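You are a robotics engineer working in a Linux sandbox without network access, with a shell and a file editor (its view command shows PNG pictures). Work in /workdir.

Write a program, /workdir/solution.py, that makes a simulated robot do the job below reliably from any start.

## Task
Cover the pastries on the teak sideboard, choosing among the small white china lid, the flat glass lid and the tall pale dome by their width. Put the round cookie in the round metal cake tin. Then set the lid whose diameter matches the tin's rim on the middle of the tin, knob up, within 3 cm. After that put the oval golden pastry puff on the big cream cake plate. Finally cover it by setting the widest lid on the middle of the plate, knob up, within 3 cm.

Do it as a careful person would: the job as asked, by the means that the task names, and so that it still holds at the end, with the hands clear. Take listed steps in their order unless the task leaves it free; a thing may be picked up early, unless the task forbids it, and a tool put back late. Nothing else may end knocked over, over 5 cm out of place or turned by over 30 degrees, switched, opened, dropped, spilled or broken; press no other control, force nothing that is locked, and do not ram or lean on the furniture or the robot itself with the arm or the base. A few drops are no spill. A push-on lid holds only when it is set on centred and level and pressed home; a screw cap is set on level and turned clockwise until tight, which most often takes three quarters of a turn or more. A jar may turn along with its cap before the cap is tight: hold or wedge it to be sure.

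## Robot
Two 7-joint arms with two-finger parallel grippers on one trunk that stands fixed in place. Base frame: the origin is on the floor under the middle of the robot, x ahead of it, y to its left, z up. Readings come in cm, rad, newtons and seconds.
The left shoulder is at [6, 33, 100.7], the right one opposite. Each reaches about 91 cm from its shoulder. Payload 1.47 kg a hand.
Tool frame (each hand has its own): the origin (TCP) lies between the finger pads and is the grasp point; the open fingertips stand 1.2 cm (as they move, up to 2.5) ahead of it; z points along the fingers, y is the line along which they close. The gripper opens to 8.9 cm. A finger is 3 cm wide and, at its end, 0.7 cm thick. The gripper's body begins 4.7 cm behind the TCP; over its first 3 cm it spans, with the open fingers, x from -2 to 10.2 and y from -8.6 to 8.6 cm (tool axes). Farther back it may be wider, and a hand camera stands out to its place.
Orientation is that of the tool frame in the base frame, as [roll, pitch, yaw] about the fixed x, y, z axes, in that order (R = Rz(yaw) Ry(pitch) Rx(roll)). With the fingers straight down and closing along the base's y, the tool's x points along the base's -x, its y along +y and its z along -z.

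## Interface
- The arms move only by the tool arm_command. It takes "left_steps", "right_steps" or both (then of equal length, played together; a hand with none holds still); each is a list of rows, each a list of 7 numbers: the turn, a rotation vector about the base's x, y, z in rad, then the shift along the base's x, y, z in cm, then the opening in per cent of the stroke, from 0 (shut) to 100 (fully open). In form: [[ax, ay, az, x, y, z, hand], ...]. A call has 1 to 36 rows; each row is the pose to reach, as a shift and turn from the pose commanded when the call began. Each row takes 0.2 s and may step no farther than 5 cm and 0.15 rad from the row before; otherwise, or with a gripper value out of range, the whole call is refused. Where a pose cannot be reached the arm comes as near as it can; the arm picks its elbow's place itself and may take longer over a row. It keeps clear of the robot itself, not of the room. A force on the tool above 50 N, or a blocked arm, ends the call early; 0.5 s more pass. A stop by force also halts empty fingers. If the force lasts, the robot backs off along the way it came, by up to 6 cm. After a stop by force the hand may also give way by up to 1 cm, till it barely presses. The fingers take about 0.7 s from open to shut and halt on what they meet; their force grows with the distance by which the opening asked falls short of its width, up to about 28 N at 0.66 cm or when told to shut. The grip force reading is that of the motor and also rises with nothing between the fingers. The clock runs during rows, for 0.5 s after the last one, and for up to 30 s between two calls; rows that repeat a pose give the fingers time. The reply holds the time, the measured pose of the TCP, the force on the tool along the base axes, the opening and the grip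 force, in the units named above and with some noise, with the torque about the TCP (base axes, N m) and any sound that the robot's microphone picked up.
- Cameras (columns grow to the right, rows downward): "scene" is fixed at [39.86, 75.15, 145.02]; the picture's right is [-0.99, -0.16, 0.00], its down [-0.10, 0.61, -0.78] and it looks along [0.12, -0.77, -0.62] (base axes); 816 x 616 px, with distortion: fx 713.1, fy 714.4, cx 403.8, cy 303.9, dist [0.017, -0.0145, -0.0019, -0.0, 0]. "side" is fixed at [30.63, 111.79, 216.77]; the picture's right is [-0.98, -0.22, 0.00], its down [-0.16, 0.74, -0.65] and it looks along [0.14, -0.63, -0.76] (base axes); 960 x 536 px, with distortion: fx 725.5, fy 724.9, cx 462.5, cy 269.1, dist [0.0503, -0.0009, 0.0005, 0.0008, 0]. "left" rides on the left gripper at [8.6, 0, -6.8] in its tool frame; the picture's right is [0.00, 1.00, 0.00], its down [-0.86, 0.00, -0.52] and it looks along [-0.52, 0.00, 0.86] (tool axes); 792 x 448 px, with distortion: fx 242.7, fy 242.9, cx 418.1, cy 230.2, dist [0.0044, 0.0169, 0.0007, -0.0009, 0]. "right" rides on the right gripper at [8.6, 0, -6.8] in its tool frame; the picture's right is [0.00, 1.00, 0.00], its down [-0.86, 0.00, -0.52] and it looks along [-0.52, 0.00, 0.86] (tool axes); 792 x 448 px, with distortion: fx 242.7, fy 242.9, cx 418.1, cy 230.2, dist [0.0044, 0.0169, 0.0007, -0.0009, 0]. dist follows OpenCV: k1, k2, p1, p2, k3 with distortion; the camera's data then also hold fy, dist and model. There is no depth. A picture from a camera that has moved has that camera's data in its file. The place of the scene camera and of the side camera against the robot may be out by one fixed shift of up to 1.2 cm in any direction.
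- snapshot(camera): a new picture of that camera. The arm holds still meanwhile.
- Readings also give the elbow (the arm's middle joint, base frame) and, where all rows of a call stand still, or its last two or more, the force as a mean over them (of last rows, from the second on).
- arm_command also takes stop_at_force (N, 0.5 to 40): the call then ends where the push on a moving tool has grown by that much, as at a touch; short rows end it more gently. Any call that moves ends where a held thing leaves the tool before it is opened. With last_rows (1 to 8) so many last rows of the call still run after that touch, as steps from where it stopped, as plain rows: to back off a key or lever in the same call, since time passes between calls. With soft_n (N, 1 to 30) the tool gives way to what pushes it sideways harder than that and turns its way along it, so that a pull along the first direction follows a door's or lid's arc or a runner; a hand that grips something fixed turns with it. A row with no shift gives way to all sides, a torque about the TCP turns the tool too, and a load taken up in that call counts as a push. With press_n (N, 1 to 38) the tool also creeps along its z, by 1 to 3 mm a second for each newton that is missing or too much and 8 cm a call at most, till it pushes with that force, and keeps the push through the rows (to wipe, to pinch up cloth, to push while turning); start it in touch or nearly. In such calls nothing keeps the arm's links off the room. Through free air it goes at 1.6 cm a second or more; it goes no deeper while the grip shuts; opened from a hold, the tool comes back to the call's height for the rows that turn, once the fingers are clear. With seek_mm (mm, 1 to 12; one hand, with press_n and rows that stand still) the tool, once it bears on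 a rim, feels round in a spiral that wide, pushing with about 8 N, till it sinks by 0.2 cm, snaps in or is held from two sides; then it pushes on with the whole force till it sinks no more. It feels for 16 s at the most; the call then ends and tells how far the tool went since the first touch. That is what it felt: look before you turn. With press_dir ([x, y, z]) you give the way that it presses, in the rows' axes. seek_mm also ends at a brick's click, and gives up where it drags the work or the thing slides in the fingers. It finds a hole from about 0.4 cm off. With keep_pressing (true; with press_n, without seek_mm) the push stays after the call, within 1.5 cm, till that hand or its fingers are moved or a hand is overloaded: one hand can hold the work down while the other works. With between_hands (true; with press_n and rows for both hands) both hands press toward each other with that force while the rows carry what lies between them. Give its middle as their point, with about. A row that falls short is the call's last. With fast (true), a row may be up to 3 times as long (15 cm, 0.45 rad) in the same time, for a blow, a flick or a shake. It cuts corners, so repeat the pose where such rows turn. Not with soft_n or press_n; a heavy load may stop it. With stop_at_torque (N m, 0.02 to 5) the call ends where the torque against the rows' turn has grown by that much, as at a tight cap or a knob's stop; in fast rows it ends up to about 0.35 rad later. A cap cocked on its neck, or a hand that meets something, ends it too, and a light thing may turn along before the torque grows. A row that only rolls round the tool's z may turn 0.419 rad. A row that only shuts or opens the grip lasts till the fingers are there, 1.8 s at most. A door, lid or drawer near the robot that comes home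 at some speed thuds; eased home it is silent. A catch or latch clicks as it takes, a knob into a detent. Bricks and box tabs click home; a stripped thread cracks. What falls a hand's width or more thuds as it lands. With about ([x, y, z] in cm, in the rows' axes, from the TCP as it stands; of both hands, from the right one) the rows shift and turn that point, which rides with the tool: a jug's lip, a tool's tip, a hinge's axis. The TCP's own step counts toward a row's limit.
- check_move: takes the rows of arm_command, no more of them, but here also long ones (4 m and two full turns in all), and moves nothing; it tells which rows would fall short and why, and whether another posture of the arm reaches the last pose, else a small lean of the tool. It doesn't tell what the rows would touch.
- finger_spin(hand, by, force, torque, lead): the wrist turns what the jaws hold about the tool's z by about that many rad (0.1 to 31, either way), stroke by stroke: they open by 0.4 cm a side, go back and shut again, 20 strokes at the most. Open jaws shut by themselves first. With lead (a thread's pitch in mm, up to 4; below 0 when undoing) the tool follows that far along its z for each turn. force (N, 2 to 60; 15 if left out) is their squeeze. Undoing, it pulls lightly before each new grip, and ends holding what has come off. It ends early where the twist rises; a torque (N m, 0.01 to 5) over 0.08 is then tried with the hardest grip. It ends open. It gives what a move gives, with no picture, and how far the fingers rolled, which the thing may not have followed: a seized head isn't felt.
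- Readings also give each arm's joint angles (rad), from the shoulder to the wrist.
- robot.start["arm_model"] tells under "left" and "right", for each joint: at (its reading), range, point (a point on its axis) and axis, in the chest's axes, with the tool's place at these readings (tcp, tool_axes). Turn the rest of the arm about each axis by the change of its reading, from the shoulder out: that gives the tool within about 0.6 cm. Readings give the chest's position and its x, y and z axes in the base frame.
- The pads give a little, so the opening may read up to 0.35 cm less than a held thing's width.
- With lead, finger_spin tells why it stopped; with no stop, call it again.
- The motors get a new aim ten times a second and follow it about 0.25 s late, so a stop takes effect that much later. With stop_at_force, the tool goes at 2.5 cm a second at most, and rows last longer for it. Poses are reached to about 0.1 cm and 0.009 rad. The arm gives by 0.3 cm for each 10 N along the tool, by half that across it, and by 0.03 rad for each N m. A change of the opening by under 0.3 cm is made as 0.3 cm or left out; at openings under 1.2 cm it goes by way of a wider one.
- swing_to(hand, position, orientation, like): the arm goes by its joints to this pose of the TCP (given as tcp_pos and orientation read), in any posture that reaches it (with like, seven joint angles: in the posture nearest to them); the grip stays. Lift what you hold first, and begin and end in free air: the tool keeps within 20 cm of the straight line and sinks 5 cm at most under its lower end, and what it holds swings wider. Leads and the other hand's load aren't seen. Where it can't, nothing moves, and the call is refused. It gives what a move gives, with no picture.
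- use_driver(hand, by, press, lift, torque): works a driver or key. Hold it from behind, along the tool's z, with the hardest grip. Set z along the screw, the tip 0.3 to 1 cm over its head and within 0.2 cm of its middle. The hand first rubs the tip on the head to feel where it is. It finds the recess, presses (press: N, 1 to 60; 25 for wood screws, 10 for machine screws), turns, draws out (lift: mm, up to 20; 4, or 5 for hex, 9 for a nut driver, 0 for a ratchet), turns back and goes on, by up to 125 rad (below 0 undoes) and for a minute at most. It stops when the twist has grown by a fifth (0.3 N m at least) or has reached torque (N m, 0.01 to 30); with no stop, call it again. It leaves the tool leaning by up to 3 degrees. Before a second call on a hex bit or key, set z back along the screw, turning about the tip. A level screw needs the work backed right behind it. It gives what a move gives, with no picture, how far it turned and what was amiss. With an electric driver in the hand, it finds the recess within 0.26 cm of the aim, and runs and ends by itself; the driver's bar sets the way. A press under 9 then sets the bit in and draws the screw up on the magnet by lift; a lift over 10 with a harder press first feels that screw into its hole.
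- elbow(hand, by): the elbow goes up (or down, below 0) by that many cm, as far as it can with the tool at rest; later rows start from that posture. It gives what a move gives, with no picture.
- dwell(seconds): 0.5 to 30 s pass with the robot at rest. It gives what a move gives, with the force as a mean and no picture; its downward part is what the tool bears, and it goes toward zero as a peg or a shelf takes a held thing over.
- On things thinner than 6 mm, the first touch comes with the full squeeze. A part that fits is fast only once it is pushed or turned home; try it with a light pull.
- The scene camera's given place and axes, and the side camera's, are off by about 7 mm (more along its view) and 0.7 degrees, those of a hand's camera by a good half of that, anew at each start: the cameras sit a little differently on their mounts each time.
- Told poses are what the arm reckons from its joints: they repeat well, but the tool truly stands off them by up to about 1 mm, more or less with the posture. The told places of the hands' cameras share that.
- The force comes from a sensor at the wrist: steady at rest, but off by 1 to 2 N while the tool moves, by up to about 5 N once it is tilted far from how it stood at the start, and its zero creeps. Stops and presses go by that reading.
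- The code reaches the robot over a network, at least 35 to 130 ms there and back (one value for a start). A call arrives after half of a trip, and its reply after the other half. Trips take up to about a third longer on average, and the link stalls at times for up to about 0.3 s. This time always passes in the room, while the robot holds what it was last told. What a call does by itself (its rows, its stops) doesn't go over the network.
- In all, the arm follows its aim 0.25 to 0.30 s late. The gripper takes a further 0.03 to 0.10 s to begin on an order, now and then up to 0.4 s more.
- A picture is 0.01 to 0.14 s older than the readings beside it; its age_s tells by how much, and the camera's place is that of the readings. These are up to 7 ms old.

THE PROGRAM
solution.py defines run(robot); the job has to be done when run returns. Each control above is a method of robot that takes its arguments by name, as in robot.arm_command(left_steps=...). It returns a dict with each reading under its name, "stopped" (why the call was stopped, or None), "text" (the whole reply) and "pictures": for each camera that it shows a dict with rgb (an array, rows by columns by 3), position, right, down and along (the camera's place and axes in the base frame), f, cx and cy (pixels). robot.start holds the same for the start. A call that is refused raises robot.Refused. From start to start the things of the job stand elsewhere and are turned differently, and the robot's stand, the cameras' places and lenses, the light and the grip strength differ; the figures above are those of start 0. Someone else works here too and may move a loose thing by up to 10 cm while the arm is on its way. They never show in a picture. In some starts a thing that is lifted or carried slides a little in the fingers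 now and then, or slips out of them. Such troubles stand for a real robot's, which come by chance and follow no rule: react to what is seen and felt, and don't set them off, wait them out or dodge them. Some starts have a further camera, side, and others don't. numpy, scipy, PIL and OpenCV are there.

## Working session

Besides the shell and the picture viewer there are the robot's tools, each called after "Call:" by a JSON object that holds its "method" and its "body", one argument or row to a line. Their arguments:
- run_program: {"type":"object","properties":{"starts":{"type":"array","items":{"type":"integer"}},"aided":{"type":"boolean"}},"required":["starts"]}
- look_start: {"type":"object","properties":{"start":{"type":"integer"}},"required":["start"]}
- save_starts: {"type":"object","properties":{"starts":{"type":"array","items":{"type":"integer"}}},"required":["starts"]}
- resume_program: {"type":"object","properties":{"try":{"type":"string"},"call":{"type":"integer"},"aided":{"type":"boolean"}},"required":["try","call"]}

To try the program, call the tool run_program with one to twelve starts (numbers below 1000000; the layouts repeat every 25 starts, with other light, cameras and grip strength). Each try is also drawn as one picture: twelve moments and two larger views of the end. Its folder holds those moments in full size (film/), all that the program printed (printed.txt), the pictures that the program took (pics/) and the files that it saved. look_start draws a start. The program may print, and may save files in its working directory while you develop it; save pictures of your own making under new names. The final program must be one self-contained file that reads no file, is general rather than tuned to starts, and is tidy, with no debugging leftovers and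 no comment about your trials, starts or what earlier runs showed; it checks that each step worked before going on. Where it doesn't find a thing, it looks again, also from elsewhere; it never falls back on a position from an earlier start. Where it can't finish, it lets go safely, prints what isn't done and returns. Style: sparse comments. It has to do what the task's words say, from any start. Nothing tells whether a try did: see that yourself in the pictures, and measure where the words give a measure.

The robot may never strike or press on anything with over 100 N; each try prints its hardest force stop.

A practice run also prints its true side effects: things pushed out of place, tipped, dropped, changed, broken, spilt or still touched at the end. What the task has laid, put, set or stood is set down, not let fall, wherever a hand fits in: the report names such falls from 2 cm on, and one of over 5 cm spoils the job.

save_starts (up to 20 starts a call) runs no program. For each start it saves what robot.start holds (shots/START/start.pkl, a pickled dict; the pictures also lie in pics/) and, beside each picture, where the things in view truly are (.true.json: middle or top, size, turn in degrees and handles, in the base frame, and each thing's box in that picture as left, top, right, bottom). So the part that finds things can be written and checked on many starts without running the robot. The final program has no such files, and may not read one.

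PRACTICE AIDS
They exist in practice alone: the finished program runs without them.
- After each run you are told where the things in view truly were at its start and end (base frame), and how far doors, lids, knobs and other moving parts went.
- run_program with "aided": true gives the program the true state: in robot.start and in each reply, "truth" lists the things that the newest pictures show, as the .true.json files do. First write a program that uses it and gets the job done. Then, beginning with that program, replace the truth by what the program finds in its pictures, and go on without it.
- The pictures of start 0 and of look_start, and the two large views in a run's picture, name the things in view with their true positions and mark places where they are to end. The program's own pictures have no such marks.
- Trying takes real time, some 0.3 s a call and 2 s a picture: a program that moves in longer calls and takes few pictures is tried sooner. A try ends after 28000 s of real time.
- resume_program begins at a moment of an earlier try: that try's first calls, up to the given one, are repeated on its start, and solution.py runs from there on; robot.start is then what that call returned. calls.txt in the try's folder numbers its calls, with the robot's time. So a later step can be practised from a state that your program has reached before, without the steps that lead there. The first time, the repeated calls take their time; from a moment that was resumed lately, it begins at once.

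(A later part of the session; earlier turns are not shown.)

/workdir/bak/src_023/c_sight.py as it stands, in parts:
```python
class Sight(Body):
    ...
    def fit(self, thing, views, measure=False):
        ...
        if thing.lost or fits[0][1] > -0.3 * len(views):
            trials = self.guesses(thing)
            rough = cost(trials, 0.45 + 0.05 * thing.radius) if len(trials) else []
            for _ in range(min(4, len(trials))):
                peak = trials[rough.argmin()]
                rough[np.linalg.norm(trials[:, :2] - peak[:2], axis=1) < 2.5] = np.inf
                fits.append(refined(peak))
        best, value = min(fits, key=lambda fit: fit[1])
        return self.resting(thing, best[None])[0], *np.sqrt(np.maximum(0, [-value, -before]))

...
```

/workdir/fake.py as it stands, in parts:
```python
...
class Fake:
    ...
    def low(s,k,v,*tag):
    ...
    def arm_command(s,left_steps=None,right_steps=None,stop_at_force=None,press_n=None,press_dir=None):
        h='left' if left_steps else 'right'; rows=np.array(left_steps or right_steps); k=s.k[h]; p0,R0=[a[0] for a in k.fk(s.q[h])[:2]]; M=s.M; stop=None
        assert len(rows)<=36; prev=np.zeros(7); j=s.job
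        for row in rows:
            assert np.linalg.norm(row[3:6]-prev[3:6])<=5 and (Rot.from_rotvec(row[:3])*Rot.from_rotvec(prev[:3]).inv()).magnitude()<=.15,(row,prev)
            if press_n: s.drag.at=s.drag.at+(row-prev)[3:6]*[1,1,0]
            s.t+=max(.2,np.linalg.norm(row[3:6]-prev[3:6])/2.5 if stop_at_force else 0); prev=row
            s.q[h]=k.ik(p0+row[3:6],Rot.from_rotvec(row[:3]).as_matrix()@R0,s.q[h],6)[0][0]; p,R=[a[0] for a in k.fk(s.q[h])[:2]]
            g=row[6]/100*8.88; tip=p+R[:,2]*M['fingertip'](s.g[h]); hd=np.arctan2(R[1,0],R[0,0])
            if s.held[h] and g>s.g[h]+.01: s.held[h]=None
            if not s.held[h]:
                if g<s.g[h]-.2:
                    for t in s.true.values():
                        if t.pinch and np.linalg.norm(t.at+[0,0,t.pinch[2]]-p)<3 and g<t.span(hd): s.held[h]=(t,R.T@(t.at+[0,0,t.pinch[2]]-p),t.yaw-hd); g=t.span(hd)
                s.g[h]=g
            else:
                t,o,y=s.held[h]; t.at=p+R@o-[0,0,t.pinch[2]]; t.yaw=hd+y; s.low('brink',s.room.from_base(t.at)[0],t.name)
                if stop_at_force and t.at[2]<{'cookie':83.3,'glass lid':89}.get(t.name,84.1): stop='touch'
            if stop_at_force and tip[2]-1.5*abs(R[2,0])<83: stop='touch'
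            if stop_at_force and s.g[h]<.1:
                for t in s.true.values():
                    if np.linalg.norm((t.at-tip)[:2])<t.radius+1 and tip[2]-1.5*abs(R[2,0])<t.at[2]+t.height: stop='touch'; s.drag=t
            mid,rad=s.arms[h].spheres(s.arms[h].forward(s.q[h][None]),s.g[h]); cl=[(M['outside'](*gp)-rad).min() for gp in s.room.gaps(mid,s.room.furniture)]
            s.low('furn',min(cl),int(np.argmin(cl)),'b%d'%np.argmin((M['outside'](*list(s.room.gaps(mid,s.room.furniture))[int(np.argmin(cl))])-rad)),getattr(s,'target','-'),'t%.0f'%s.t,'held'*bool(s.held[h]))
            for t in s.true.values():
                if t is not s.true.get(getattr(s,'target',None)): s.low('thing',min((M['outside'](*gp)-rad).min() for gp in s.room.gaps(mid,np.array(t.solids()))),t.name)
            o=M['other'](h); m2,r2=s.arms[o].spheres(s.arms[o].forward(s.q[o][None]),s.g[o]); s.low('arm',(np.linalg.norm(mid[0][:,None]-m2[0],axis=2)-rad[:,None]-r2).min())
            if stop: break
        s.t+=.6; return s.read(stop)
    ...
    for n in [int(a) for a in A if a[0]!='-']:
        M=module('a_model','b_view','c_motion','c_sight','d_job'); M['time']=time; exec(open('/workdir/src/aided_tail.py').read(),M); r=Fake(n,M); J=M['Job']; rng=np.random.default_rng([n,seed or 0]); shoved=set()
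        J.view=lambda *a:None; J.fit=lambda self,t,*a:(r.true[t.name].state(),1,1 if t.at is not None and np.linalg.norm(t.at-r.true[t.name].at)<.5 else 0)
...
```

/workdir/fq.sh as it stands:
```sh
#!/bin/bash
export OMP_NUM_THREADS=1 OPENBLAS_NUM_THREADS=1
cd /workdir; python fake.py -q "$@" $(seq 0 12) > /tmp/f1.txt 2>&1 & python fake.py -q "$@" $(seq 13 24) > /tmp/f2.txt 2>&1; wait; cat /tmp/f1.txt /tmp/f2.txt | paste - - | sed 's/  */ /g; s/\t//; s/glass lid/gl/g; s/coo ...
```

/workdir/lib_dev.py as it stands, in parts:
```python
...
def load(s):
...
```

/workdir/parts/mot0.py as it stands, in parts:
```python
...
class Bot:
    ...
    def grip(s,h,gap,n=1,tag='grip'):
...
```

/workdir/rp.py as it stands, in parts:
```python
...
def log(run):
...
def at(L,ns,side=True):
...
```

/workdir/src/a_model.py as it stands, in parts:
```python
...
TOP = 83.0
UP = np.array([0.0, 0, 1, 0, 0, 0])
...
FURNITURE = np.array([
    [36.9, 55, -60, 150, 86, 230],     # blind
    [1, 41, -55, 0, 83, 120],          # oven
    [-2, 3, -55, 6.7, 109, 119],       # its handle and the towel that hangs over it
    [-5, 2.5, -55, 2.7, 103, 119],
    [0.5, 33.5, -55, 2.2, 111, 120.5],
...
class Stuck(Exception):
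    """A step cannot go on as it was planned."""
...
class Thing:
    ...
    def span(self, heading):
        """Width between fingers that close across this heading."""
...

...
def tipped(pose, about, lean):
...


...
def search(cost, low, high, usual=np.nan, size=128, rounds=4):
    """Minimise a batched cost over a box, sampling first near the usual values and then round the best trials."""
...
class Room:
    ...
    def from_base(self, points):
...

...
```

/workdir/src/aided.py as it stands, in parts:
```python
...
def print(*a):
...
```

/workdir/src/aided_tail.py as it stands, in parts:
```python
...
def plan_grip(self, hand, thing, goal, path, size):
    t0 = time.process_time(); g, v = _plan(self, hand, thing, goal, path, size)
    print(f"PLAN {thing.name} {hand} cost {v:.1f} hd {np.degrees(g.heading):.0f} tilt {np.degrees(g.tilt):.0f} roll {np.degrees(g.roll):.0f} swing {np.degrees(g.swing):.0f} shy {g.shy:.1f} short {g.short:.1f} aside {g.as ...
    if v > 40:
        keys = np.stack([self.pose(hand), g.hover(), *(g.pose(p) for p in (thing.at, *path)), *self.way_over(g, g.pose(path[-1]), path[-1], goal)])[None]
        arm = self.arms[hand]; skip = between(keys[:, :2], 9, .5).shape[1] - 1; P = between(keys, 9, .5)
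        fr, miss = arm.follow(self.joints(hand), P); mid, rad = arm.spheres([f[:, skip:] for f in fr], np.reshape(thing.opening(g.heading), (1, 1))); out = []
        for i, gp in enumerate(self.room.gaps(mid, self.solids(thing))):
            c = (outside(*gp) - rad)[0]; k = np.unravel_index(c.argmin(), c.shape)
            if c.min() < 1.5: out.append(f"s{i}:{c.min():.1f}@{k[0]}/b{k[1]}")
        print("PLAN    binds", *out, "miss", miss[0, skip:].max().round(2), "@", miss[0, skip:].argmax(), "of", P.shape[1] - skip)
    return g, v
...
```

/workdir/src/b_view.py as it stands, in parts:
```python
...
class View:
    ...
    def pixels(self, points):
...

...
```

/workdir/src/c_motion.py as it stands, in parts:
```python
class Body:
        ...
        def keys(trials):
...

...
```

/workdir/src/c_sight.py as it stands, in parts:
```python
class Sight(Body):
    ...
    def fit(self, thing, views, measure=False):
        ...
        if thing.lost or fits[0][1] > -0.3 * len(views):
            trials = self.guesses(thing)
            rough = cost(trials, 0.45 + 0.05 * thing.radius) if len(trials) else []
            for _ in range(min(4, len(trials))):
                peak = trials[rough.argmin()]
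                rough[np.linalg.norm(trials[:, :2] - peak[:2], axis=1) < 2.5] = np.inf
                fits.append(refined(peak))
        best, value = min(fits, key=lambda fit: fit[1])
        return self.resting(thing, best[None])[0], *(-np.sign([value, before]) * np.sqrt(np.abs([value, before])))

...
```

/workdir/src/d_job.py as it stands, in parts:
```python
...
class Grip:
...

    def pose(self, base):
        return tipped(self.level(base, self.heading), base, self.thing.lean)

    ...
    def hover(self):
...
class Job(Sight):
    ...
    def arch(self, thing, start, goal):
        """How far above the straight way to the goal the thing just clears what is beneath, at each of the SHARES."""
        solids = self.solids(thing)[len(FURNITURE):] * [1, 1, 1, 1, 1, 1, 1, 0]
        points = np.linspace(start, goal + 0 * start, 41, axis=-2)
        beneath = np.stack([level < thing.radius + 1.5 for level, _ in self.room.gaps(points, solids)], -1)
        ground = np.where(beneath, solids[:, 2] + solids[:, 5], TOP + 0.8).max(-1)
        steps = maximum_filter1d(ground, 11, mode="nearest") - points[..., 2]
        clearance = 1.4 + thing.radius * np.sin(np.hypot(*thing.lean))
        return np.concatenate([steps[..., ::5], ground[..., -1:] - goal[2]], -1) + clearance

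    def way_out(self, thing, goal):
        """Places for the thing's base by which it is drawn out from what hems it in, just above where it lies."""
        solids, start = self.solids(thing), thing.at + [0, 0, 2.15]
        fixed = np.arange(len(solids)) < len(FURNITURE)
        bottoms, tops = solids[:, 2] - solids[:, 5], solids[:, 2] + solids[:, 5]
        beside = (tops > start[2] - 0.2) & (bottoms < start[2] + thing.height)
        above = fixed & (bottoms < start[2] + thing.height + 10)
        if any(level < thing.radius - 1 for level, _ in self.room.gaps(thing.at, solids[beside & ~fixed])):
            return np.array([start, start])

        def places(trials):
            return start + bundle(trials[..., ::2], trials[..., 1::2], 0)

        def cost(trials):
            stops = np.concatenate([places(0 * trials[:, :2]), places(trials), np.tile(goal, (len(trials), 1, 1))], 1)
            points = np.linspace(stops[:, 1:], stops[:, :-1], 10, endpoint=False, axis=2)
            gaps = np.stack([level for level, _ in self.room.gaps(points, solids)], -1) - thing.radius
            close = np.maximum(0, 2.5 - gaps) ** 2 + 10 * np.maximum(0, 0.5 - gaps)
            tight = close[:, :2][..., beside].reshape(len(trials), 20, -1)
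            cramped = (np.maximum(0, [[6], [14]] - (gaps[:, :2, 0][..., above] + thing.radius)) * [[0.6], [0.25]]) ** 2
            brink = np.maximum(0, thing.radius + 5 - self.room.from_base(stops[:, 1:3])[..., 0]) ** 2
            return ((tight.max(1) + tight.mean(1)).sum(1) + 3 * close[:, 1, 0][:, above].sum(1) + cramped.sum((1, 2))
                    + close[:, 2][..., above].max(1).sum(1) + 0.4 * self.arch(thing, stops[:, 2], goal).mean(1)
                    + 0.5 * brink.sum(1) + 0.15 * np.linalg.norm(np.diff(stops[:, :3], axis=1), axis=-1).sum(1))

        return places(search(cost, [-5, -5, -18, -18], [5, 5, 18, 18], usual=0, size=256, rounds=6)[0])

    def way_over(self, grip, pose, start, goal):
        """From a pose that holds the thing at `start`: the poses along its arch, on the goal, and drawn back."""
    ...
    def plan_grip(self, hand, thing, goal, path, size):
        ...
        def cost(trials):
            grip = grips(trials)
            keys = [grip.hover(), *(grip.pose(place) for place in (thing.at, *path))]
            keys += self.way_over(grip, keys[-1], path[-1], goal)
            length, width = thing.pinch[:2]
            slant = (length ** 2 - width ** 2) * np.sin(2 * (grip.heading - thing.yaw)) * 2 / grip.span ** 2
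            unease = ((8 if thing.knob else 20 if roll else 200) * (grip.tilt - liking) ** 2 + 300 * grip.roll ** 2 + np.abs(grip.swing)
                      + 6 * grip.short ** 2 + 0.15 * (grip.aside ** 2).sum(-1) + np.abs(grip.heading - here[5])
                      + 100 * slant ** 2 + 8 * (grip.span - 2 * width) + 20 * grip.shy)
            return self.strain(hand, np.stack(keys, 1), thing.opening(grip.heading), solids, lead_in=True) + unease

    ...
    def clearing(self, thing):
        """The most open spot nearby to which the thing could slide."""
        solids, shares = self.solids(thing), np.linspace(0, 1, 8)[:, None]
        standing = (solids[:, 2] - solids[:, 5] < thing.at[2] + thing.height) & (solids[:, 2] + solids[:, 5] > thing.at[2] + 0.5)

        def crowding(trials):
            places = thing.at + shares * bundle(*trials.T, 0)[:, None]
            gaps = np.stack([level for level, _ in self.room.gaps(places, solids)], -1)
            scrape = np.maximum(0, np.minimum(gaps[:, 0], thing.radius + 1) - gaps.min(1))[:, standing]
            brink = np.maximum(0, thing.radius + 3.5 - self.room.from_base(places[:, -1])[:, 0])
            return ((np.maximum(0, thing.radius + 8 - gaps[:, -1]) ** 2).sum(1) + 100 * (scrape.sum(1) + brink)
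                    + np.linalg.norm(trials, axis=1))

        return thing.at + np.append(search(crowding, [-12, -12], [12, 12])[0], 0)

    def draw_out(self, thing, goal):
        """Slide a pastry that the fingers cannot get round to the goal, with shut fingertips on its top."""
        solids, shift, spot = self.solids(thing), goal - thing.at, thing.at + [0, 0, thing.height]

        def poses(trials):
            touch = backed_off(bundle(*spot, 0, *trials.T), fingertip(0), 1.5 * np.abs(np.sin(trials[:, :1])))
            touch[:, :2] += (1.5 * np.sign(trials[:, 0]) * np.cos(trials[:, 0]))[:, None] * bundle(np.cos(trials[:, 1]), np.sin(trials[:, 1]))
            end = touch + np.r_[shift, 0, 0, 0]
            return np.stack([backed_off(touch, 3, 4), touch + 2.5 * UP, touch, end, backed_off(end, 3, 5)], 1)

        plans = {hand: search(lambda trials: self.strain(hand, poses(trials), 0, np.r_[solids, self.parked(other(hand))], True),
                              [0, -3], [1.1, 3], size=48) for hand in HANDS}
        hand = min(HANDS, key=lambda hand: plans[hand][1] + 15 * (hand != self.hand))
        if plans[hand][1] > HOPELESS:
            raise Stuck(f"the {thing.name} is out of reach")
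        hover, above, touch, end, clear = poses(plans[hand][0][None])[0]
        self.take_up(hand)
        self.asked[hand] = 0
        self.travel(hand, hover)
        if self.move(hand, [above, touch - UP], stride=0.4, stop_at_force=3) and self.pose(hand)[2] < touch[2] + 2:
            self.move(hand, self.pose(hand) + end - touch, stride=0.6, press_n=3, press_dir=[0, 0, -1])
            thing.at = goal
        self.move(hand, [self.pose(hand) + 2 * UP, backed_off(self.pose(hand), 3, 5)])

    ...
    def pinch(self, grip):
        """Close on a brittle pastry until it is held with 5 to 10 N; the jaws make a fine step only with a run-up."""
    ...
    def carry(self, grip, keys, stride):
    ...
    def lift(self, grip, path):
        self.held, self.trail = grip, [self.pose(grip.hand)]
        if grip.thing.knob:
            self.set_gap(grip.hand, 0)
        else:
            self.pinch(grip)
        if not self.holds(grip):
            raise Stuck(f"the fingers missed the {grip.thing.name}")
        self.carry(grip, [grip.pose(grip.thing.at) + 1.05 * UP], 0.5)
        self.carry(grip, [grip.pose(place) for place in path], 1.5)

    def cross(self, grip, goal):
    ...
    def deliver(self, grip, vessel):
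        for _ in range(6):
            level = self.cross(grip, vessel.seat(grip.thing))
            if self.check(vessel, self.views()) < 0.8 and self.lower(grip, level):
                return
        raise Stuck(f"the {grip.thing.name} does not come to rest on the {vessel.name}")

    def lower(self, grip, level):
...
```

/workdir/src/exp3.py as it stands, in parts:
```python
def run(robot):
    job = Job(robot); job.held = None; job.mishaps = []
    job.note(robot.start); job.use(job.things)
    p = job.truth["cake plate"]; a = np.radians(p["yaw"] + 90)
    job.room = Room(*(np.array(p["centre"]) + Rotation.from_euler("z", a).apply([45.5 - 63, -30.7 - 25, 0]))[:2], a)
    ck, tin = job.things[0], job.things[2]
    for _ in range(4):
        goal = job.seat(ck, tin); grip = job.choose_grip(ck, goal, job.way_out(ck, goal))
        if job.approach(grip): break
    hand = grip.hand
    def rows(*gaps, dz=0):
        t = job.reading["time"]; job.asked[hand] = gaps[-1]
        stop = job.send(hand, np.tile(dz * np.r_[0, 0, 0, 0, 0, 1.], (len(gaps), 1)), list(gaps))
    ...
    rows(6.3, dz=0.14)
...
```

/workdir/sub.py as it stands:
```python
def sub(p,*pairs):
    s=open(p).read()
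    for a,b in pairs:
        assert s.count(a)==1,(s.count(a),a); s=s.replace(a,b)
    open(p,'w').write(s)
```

```bash
cd /workdir && python - <<'EOF'
from sub import sub
sub('src/c_sight.py', ('''*(-np.sign([value, before]) * np.sqrt(np.abs([value, before])))''', '''*np.sqrt(np.maximum(0, [-value, -before]))'''))
sub('src/d_job.py',
('''    def pose(self, base):
        return tipped(self.level(base, self.heading), base, self.thing.lean)''',
'''    def pose(self, base, tip=0):
        return tipped(self.level(base, self.heading), base, np.add(self.thing.lean, tip))'''),
('''        """How far above the straight way to the goal the thing just clears what is beneath, at each of the SHARES."""
''', '''        """Heights over the straight way, at the SHARES, at which the thing clears what is beneath even if it slides in the fingers."""
        if goal[2] == TOP:
            return 1.2 * SHARES
'''),
('''        clearance = 1.4 + thing.radius''', '''        clearance = (2.6 if thing.knob else 1.6) + thing.radius'''),
('''        """Places for the thing's base by which it is drawn out from what hems it in, just above where it lies."""
        solids, start = self.solids(thing), thing.at + [0, 0, 2.15]
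''', '''        """Places for the thing's base, and how it is tipped there, by which it is drawn out from what hems it in.

        A lid under the blind cannot be lifted far, so its near edge is raised to pass over the plate's rim.
        """
        if goal[2] == TOP:
            return [(thing.at + [0, 0, 1.2], 0)]
        solids, start, inward = self.solids(thing), thing.at + [0, 0, 2.15], self.room.turn[:, 0]
        roofed = thing.height < 3 and self.room.from_base(start)[0] + thing.radius > FURNITURE[0, 0]
'''),
('''(tops > start[2] - 0.2) & (bottoms''', '''(tops > start[2] - (0.2 if roofed else 2)) & (bottoms'''),
('''            return np.array([start, start])''', '''            return [(start, 0)]'''),
('''        return places(search(cost, [-5, -5, -18, -18], [5, 5, 18, 18], usual=0, size=256, rounds=6)[0])
''', '''        stops = places(search(cost, [-5, -5, -18, -18], [5, 5, 18, 18], usual=0, size=256, rounds=6)[0])
        tips = roofed * np.clip(0.06 + 0.07 * (start - stops) @ inward, 0, 0.3)
        stops[:, 2] += thing.radius * np.sin(tips)
        return [*zip(stops, np.outer(tips, self.room.turn[:2, 1])), (stops[-1], 0)]
'''),
('''            keys = [grip.hover(), *(grip.pose(place) for place in (thing.at, *path))]
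            keys += self.way_over(grip, keys[-1], path[-1], goal)''',
'''            keys = [grip.hover(), grip.pose(thing.at), *(grip.pose(*stop) for stop in path)]
            keys += self.way_over(grip, keys[-1], path[-1][0], goal)'''),
('''        return thing.at + np.append(search(crowding, [-12, -12], [12, 12])[0], 0)''', '''        return np.append(thing.at[:2] + search(crowding, [-12, -12], [12, 12])[0], TOP)'''),
('''[grip.pose(place) for place in path], 1.5)''', '''[grip.pose(*stop) for stop in path], 1.5)'''),
('''        for _ in range(6):
            level = self.cross''', '''        for _ in range(4):
            level = self.cross'''),
('''                return
        raise Stuck(f"the {grip.thing.name} does not''', '''                return
        vessel.lost = True
        raise Stuck(f"the {grip.thing.name} does not'''),
('''self.solids(thing), goal - thing.at, thing.at''', '''self.solids(thing), (goal - thing.at) * [1, 1, 0], thing.at'''),
)
sub('src/aided_tail.py', ("V {(path[:, :2] - thing.at[:2]).ravel().round(1)} H {self.arch(thing, path[-1], goal).round()}", "V {np.array([p[0][:2] - thing.at[:2] for p in path[:2]]).ravel().round(1)} H {self.arch(thing, path[-1][0], goal).round()}"),
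 ("*(g.pose(p) for p in (thing.at, *path)), *self.way_over(g, g.pose(path[-1]), path[-1], goal)", "g.pose(thing.at), *(g.pose(*p) for p in path), *self.way_over(g, g.pose(*path[-1]), path[-1][0], goal)"))
sub('fake.py', ("s.held[h]=(t,R.T@(t.at+[0,0,t.pinch[2]]-p),t.yaw-hd); g=t.span(hd)", "s.held[h]=(t,R.T@(t.at+[0,0,t.pinch[2]]-p),t.yaw-hd); g=t.span(hd); s.R0=R; s.at0=t.at"),
 ("""                if stop_at_force and t.at[2]<""", """                if t.knob and not stop_at_force:
                    a=np.arange(48)*np.pi/24; turn=R@s.R0.T; rim=p+R@o+(np.c_[t.radius*np.cos(a),t.radius*np.sin(a),0*a]-[0,0,t.pinch[2]])@turn.T
                    for u in s.true.values():
                        for x,y,z,_,_,hh,rr,_ in (u.solids() if u is not t else []):
                            d=np.hypot(rim[:,0]-x,rim[:,1]-y)-rr
                            if np.linalg.norm(t.at-s.at0)>2.5:
                                s.low('over',np.where(d<0,rim[:,2]-z-hh,9).min(),t.name,u.name); s.low('side',np.where(rim[:,2]<z+hh,d,9).min(),t.name,u.name)
                    if t.height<3:
                        pts=np.r_[rim+turn@[0,0,.6],p+R@o+(np.c_[5.3*np.cos(a),5.3*np.sin(a),0*a+1.2]-[0,0,t.pinch[2]])@turn.T]; s.low('roof',np.where(s.room.from_base(pts)[:,0]>37.2,86.3-pts[:,2],9).min())
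                if stop_at_force and t.at[2]<"""))
EOF
./fq.sh 2>&1 | cut -c1-300
```

```text
== 0 t=105 cpu=4 furn 0.0 0 b20 gl t43 held thing 1.1 tin arm 14.1 brink 4.8 puff roof -0.5 over 1.7 gl plate side 1.7 dome tin ck l10 | gl l17 | puff l28 | dome l2 |
== 1 t=112 cpu=4 furn 0.1 0 b0 gl t48 thing 0.6 tin arm 10.0 brink 4.3 puff roof -0.5 over 1.7 gl plate side 1.7 dome tin ck l25 | gl l19 | puff l10 | dome l0 |
== 2 t=127 cpu=10 furn 0.0 0 b20 gl t46 held thing 0.8 tin arm 12.5 brink 6.9 puff roof -0.5 over 1.7 gl plate side 1.7 dome tin ck l16 | gl l91 | puff l36! | CLEAR puff 7 | puff l37! | puff l10 | dome l1 |
== 3 t=123 cpu=6 furn 0.1 0 b20 gl t44 held thing 1.1 tin arm 12.7 brink 4.2 puff roof -0.5 over 1.7 gl plate side 1.7 dome tin ck l10 | gl l17 | puff l37! | CLEAR puff 8 | puff l24! | puff l5 | dome l1 |
== 4 t=105 cpu=4 furn -0.4 2 b8 - t0 thing 1.1 tin arm 13.6 brink 9.3 puff roof -0.5 over 1.7 gl plate side 1.7 dome tin ck l16 | gl l16 | puff l10 | dome l0 |
== 5 t=105 cpu=6 furn 0.1 0 b0 gl t40 thing 0.9 dome arm 20.4 brink 8.5 ck roof -0.5 over 1.7 gl plate side 1.7 dome tin ck l12 | gl l17 | puff l25 | dome l1 |
== 6 t=108 cpu=4 furn 0.0 0 b0 gl t45 thing 0.9 tin arm 13.8 brink 5.1 puff roof -0.5 over 1.7 gl plate side 1.7 dome tin ck l18 | gl l18 | puff l12 | dome l0 |
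== 7 t=126 cpu=6 furn 0.1 0 b20 gl t44 held thing 1.1 tin arm 6.9 brink 4.7 ck roof -0.5 over 1.7 gl plate side 1.7 dome tin ck l11 | gl l16 | puff l30! | CLEAR puff 6 | puff l29! | puff l7 | dome l1 |
== 8 t=124 cpu=8 furn 0.0 0 b20 gl t44 held thing 1.1 tin arm 14.4 brink 4.7 puff roof -0.5 over 1.7 gl plate side 1.7 dome tin ck l10 | gl l17 | puff l30! | CLEAR puff 8 | puff l30! | puff l6 | dome l1 |
== 9 t=104 cpu=4 furn 0.0 3 b5 - t0 thing 0.2 dome arm 8.0 brink 3.5 ck roof -0.5 over 1.7 gl plate side 1.7 dome tin ck l20 | gl l17 | puff l21 | dome l0 |
== 10 t=139 cpu=20 furn 0.2 0 b20 gl t42 thing 0.0 dome arm 24.1 brink 5.5 ck roof -0.5 over 1.5 gl plate side 0.5 gl tin ck r67 | gl r75! | CLEAR gl 4 | gl r29 | gl r14 | puff r80! | CLEAR puff 7 | puff r95! | puff r52! | CLEAR puff 1 | dome r2 |
== 11 t=145 cpu=9 furn 1.2 0 b20 gl t49 held thing 0.4 tin arm 14.7 brink 7.0 puff roof -0.5 over 1.3 gl plate side 0.6 gl tin ck l34 | gl l25! | CLEAR gl 4 | gl l27! | gl l4 | puff l38! | CLEAR puff 6 | puff l37! | puff l11 | dome l1 |
== 12 t=111 cpu=6 furn 0.1 0 b0 gl t48 thing 0.1 tin arm 11.6 brink 3.8 puff roof -0.5 over 1.7 gl plate side 1.7 dome tin ck l42 | gl l19 | puff l9 | dome l1 |
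== 13 t=108 cpu=4 furn 0.1 0 b0 gl t44 thing 1.1 tin arm 11.0 brink 6.1 puff roof -0.5 over 1.7 gl plate side 1.7 dome tin ck l19 | gl l18 | puff l14 | dome l0 |
== 14 t=107 cpu=5 furn -0.1 2 b5 - t0 thing 1.1 tin arm 12.9 brink 4.1 ck roof -0.5 over 1.7 gl plate side 1.7 dome tin ck l11 | gl l17 | puff l28 | dome l2 |
== 15 t=102 cpu=5 furn 0.0 0 b0 gl t39 thing 0.9 dome arm 8.9 brink 5.0 puff roof -0.5 over 1.7 gl plate side 1.7 dome tin ck l36 | gl l16 | puff l19 | dome l2 |
== 16 t=109 cpu=5 furn 0.0 0 b0 gl t45 thing 0.4 tin arm 11.9 brink 5.5 puff roof -0.5 over 1.7 gl plate side 1.7 dome tin ck l28 | gl l18 | puff l27 | dome l1 |
== 17 t=124 cpu=6 furn -0.0 0 b20 gl t44 held thing 1.1 tin arm 12.1 brink 4.2 puff roof -0.5 over 1.7 gl plate side 1.7 dome tin ck l10 | gl l17 | puff l19! | CLEAR puff 7 | puff l13 | puff l6 | dome l1 |
== 18 t=123 cpu=7 furn 0.2 0 b20 gl t44 held thing 1.1 tin arm 13.5 brink 6.9 puff roof -0.5 over 1.7 gl plate side 1.7 dome tin ck l10 | gl l17 | puff l25! | CLEAR puff 7 | puff l31! | puff l5 | dome l2 |
== 19 t=109 cpu=6 furn 0.0 0 b0 gl t39 thing 0.6 tin arm 24.9 brink 8.5 puff roof -0.5 over 1.7 gl plate side 1.7 dome tin ck l36 | gl l36 | puff l21 | dome r12 |
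== 20 t=109 cpu=5 furn 0.0 0 b0 gl t45 thing 0.5 tin arm 9.3 brink 6.4 puff roof -0.5 over 1.7 gl plate side 1.7 dome tin ck l29 | gl l18 | puff l16 | dome l2 |
== 21 t=103 cpu=5 furn 0.1 0 b20 gl t44 held thing -0.1 dome arm 5.4 brink 9.7 puff roof -0.5 over 1.7 gl plate side 1.7 dome tin ck l39 | gl l16 | puff l31 | dome l0 |
== 22 t=122 cpu=8 furn 0.0 0 b0 gl t40 thing 0.8 dome arm 8.8 brink 4.6 ck roof -0.5 over 1.7 gl plate side 1.7 dome tin ck l11 | gl l17 | puff l39! | CLEAR puff 9 | puff l59! | puff l6 | dome l1 |
== 23 t=125 cpu=8 furn -0.6 2 b9 - t0 thing 0.6 dome arm 15.3 brink 3.9 ck roof -0.5 over 1.7 gl plate side 1.7 dome tin ck l11 | gl l17 | puff l51! | CLEAR puff 8 | puff l54! | puff l7 | dome l2 |
== 24 t=104 cpu=4 furn 0.0 0 b0 gl t40 thing 0.8 tin arm 13.5 brink 8.1 puff roof -0.5 over 1.7 gl plate side 1.7 dome tin ck l26 | gl l16 | puff l8 | dome l0 |
```

```bash
cd /workdir && python - <<'EOF'
import glob,json
seen=set()
for f in sorted(glob.glob('shots/0/pics/*.true.json')+glob.glob('shots/10/pics/*.true.json')):
    d=json.load(open(f)); d=d if isinstance(d,list) else d.get('things',d)
    for t in d:
        if t['name'] not in seen and any(k in t['name'] for k in('slat','plate','glass pot','blind')): seen.add(t['name']); print({k:v for k,v in t.items() if k!='box'})
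from rp import *
L=log('026_start304'); G=[l for l in L if l['cam']=='scene'][:1]; l=G[0]
S,V,_=at(L,[7]); v=V[0]; im=cv2.imread([g for g in L if g['n']==7][0]['file']); sc=4
p=v.pixels(np.array([[79,1,85.]]))[0].astype(int); x0,y0=max(0,p[0]-110),p[1]-80
im=cv2.resize(im[y0:y0+200,x0:x0+260],None,fx=sc,fy=sc,interpolation=cv2.INTER_CUBIC); im=np.clip(im*1.5,0,255).astype(np.uint8)
for y in (2.2,9.9,17.6,25.3):
    for z,c in ((86,(0,0,255)),(87,(0,255,0)),(88,(255,0,0))):
        q=(v.pixels(np.array([[82.7,y,z],[86,y,z]]))-[x0,y0]+.5)*sc; cv2.circle(im,tuple(q[0].astype(int)),2,c,-1)
cv2.imwrite('m.png',im)
EOF
```

```text
{'name': 'glass pot lid', 'centre': [79.0, 1.0, 85.2], 'size': [17.8, 17.8, 4.4], 'yaw': -90.0, 'tilt': 0, 'foot_top_z': [83.0, 87.4]}
{'name': 'cake plate', 'centre': [63.0, 25.0, 83.9], 'size': [25.9, 25.9, 1.8], 'yaw': -90.0, 'tilt': 0, 'foot_top_z': [83.0, 84.8]}
```

View /workdir/m.png

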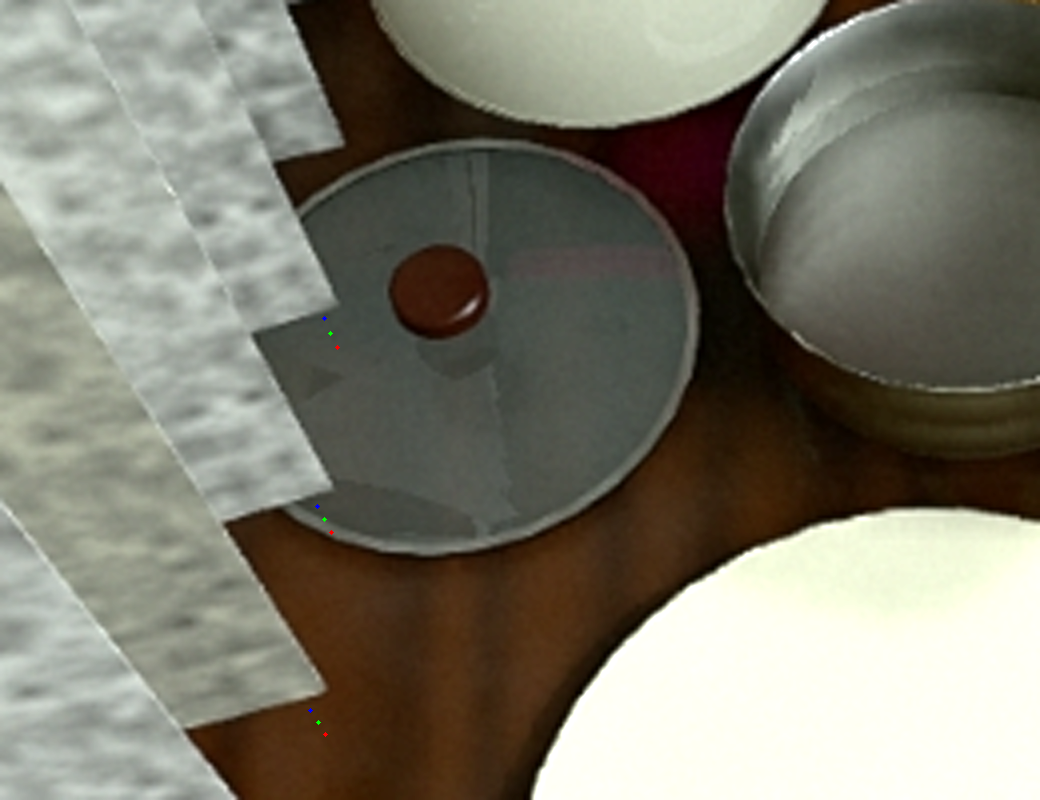

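```bash
cd /workdir && python - <<'EOF'
from rp import *
L=log('026_start304')
for l in L[::-1]:
    s=[t for n,t in l['truth'].items() if 'slat' in n]
    if s: print(s); break
EOF
```

```text
[{'name': 'back blind slat', 'centre': [87.0, 9.9, 145.5], 'moves': 'turns', 'axis': [0.0, 0.0, 1.0], 'pivot': [87.0, 9.9, 0.0], 'now': 0.0, 'shut_open': [-2.0, 70.0]}]
```

```bash
cd /workdir && python - <<'EOF'
from rp import *
L=log('026_start304'); S,V,_=at(L,[7]); v=V[0]
p=v.pixels(np.array([[79,1,85.]]))[0].astype(int); x0,y0=max(0,p[0]-110),p[1]-80
l=[g for g in L if g['n']==7][0]; P=l['pic']; K=np.array([[P['f'],0,P['cx']],[0,P['fy'],P['cy']],[0,0,1]])
px=np.array([[343,146],[338,307],[332,486],[326,690]])/4-.5+[x0,y0]
px=cv2.undistortPoints(px[:,None].astype(float),K,np.array(P['dist']),P=K)[:,0]
rays=np.c_[px,np.ones(4)]@np.linalg.inv(v.matrix).T
g=[g for g in L if g['held']=='glass lid' and g['cam']=='left'][0]; S,V,_=at(L,[g['n']]); w=V[0]
sc=3; im=cv2.imread(g['file']); X0,Y0=250,0; im=cv2.resize(im[Y0:Y0+150,X0:X0+380],None,fx=sc,fy=sc,interpolation=cv2.INTER_CUBIC); im=np.clip(im*1.5,0,255).astype(np.uint8)
for z,c in ((85,(255,255,0)),(86,(0,0,255)),(87,(0,255,0)),(88,(255,0,0))):
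    Q=v.eye+rays*((z-v.eye[2])/rays[:,2:]); print(z,Q[:,:2].ravel())
    for q in (w.pixels(Q)-[X0,Y0]+.5)*sc: cv2.circle(im,tuple(q.astype(int)),2,c,-1)
cv2.imwrite('m.png',im)
EOF
```

```text
85 [82.93 -7.71 82.94 -0.21 82.97  7.48 82.96 15.5 ]
86 [82.67 -6.96 82.69  0.45 82.71  8.04 82.71 15.97]
87 [82.42 -6.22 82.43  1.11 82.46  8.61 82.45 16.44]
88 [82.16 -5.47 82.18  1.77 82.2   9.18 82.2  16.91]
```

View /workdir/m.png

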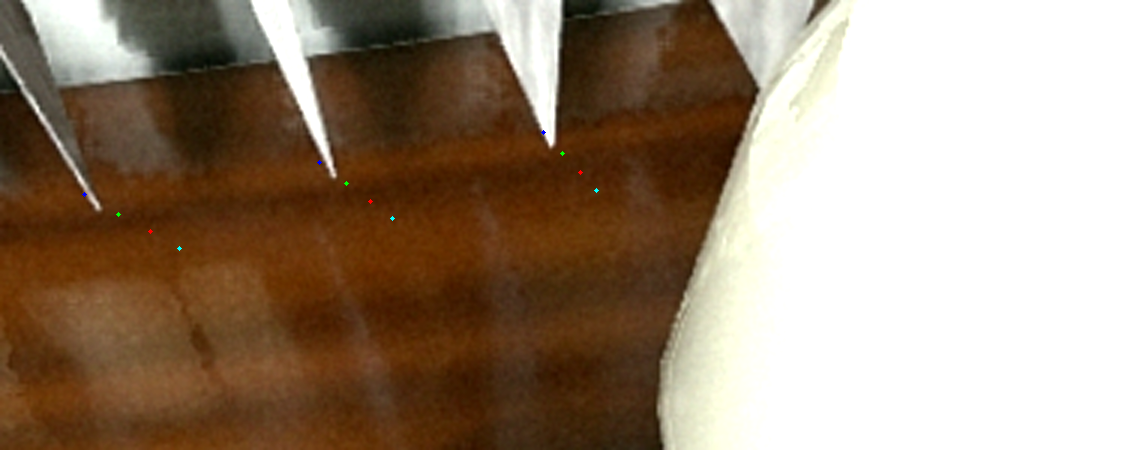

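```bash
cd /workdir && python - <<'EOF'
from sub import sub
sub('src/a_model.py', ('[36.9, 55, -60, 150, 86, 230],     # blind', '[36.9, 55, -60, 150, 87.3, 230],   # blind'))
sub('src/d_job.py',
('''        if goal[2] == TOP:
            return [(thing.at + [0, 0, 1.2], 0)]
        solids, start, inward = self.solids(thing), thing.at + [0, 0, 2.15], self.room.turn[:, 0]
        roofed = thing.height < 3 and self.room.from_base(start)[0] + thing.radius > FURNITURE[0, 0]
''', '''        solids, raised, start = self.solids(thing), thing.at + [0, 0, 1.05], thing.at + [0, 0, 2.6]
        if goal[2] == TOP:
            return [(thing.at if thing.knob else raised, 0)]

        def under_blind(places):
            return self.room.from_base(places)[..., 0] + thing.radius - FURNITURE[0, 0]

        roofed = thing.height < 3 and under_blind(start) > 0
'''),
('''(0.2 if roofed else 2))''', '''(0.6 if roofed else 2.4))'''),
('''            return [(start, 0)]''', '''            return [(raised, 0), (start, 0)]'''),
('''np.clip(0.06 + 0.07 * (start - stops) @ inward, 0, 0.3)''', '''np.clip(0.22 - 0.04 * under_blind(stops), 0, 0.3)'''),
('''        return [*zip(stops''', '''        return [(raised, 0), *zip(stops'''),
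('''        self.carry(grip, [grip.pose(grip.thing.at) + 1.05 * UP], 0.5)
        self.carry(grip, [grip.pose(*stop) for stop in path], 1.5)
''', '''        keys = [grip.pose(*stop) for stop in path]
        self.carry(grip, keys[:1], 0.5)
        self.carry(grip, keys, 1.5)
'''))
sub('src/aided_tail.py', ("for p in path[:2]]", "for p in path[1:3]]"))
sub('fake.py', ("86.3-pts", "87.5-pts"), ("[:,0]>37.2,", "[:,0]>37.0,"))
EOF
./fq.sh 2>&1 | cut -c1-260
```

```text
== 0 t=104 cpu=4 furn 1.3 0 b0 gl t43 held thing 1.1 tin arm 13.3 brink 4.8 puff roof 0.5 over 1.9 gl plate side 1.7 dome tin ck l10 | gl l12 | puff l13 | dome l2 |
== 1 t=114 cpu=5 furn 0.8 2 b5 - t0 thing 0.6 tin arm 10.0 brink 4.3 puff roof 0.5 over 1.9 gl plate side 1.7 dome tin ck l25 | gl l15 | puff l9 | dome l0 |
== 2 t=128 cpu=10 furn 0.9 0 b10 gl t43 thing 0.8 tin arm 13.4 brink 6.9 puff roof 0.5 over 1.9 gl plate side 1.7 dome tin ck l17 | gl l76 | puff l36! | CLEAR puff 7 | puff l37! | puff l10 | dome l2 |
== 3 t=105 cpu=4 furn 1.3 0 b0 gl t41 held thing 1.1 tin arm 12.7 brink 4.2 puff roof 0.5 over 1.9 gl plate side 1.7 dome tin ck l10 | gl l12 | puff l23 | dome l2 |
== 4 t=106 cpu=4 furn -0.4 2 b8 - t0 thing 1.1 tin arm 13.5 brink 9.3 puff roof 0.5 over 1.9 gl plate side 1.7 dome tin ck l16 | gl l12 | puff l11 | dome l0 |
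== 5 t=123 cpu=8 furn 1.2 0 b0 gl t40 held thing 1.1 tin arm 13.6 brink 6.9 puff roof 0.5 over 1.9 gl plate side 1.7 dome tin ck l12 | gl l12 | puff l42! | CLEAR puff 7 | puff l41! | puff l9 | dome l1 |
== 6 t=107 cpu=4 furn 1.2 0 b0 gl t44 thing 0.8 tin arm 13.8 brink 5.1 puff roof 0.5 over 1.9 gl plate side 1.7 dome tin ck l18 | gl l14 | puff l13 | dome l0 |
== 7 t=127 cpu=6 furn 1.1 3 b5 - t0 thing 1.1 tin arm 12.9 brink 4.7 ck roof 0.5 over 1.9 gl plate side 1.7 dome tin ck l11 | gl l13 | puff l32! | CLEAR puff 6 | puff l26! | puff l6 | dome l1 |
== 8 t=124 cpu=7 furn 1.4 0 b0 gl t43 held thing 1.1 tin arm 12.5 brink 4.7 puff roof 0.5 over 1.9 gl plate side 1.7 dome tin ck l10 | gl l12 | puff l40! | CLEAR puff 8 | puff l38! | puff l28! | CLEAR puff 1 | dome l2 |
== 9 t=123 cpu=8 furn 0.0 3 b5 - t0 thing 1.1 tin arm 8.0 brink 3.5 ck roof 0.5 over 1.9 gl plate side 1.7 dome tin ck l19 | gl l12 | puff l31! | CLEAR puff 5 | puff l33! | puff l5 | dome l0 |
== 10 t=125 cpu=18 furn 0.0 2 b31 puff t68 held thing 0.7 gl arm 24.1 brink 5.5 ck roof 0.5 over 2.0 gl plate side 1.7 dome tin ck r66 | gl r29 | puff r87! | CLEAR puff 7 | puff r109! | puff r58! | CLEAR puff 1 | dome r1 |
== 11 t=133 cpu=7 furn 0.8 0 b20 gl t46 thing 0.4 tin arm 17.0 brink 7.0 puff roof 0.5 over 1.9 gl plate side 1.7 dome tin ck l34 | gl l21 | puff l37! | CLEAR puff 6 | puff l38! | puff l10 | dome l1 |
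== 12 t=113 cpu=7 furn 1.3 0 b0 gl t51 held thing 0.1 tin arm 11.4 brink 3.8 puff roof 0.5 over 1.9 gl plate side 1.7 dome tin ck l43 | gl l15 | puff l10 | dome l1 |
== 13 t=105 cpu=4 furn 1.0 0 b20 gl t43 held thing 1.1 tin arm 11.3 brink 6.1 puff roof 0.5 over 1.9 gl plate side 1.9 dome tin ck l19 | gl l13 | puff l14 | dome l0 |
== 14 t=108 cpu=4 furn -0.1 2 b5 - t0 thing 1.1 tin arm 12.9 brink 4.1 ck roof 0.5 over 1.9 gl plate side 1.7 dome tin ck l11 | gl l13 | puff l16 | dome l2 |
== 15 t=103 cpu=5 furn 1.2 0 b20 gl t40 thing 0.9 dome arm 8.1 brink 5.0 puff roof 0.5 over 1.9 gl plate side 1.7 dome tin ck l36 | gl l13 | puff l20 | dome l2 |
== 16 t=109 cpu=5 furn 1.3 0 b0 gl t47 held thing 0.4 tin arm 10.2 brink 5.5 puff roof 0.5 over 1.9 gl plate side 1.7 dome tin ck l28 | gl l14 | puff l16 | dome l2 |
== 17 t=126 cpu=6 furn 1.3 0 b0 gl t43 held thing 1.1 tin arm 10.4 brink 4.2 puff roof 0.5 over 1.9 gl plate side 1.7 dome tin ck l10 | gl l12 | puff l34! | CLEAR puff 7 | puff l33! | puff l9 | dome l1 |
== 18 t=123 cpu=7 furn 1.2 0 b20 gl t40 thing -0.1 dome arm 15.4 brink 7.0 puff roof 0.5 over 1.9 gl plate side 1.8 dome tin ck l10 | gl l13 | puff l25! | CLEAR puff 7 | puff l39 | puff l5 | dome l1 |
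== 19 t=110 cpu=6 furn 0.1 0 b0 gl t39 thing 0.6 tin arm 24.9 brink 8.5 puff roof 0.5 over 2.0 gl plate side 1.7 dome tin ck l37 | gl l36 | puff l21 | dome r12 |
== 20 t=109 cpu=5 furn 1.1 0 b20 gl t44 thing 0.3 tin arm 8.8 brink 6.4 puff roof 0.5 over 1.9 gl plate side 1.7 dome tin ck l29 | gl l14 | puff l15 | dome l2 |
== 21 t=107 cpu=7 furn 0.3 1 b15 puff t66 thing 0.7 dome arm 5.2 brink 9.7 puff roof 0.5 over 1.9 gl plate side 1.7 dome tin ck l27 | gl l14 | puff l32 | dome l0 |
== 22 t=125 cpu=9 furn 1.3 0 b0 gl t42 held thing 0.0 dome arm 9.0 brink 4.6 ck roof 0.5 over 1.9 gl plate side 1.7 dome tin ck l11 | gl l13 | puff l41! | CLEAR puff 9 | puff l44! | puff l5 | dome l2 |
== 23 t=127 cpu=8 furn -0.6 2 b9 - t0 thing 0.5 dome arm 13.2 brink 3.9 ck roof 0.5 over 1.9 gl plate side 1.7 dome tin ck l11 | gl l13 | puff l53! | CLEAR puff 8 | puff l55! | puff l6 | dome l2 |
== 24 t=104 cpu=5 furn 1.3 0 b0 gl t42 held thing 0.8 tin arm 11.8 brink 8.1 puff roof 0.5 over 1.9 gl plate side 1.7 dome tin ck l27 | gl l13 | puff l8 | dome l0 |
```

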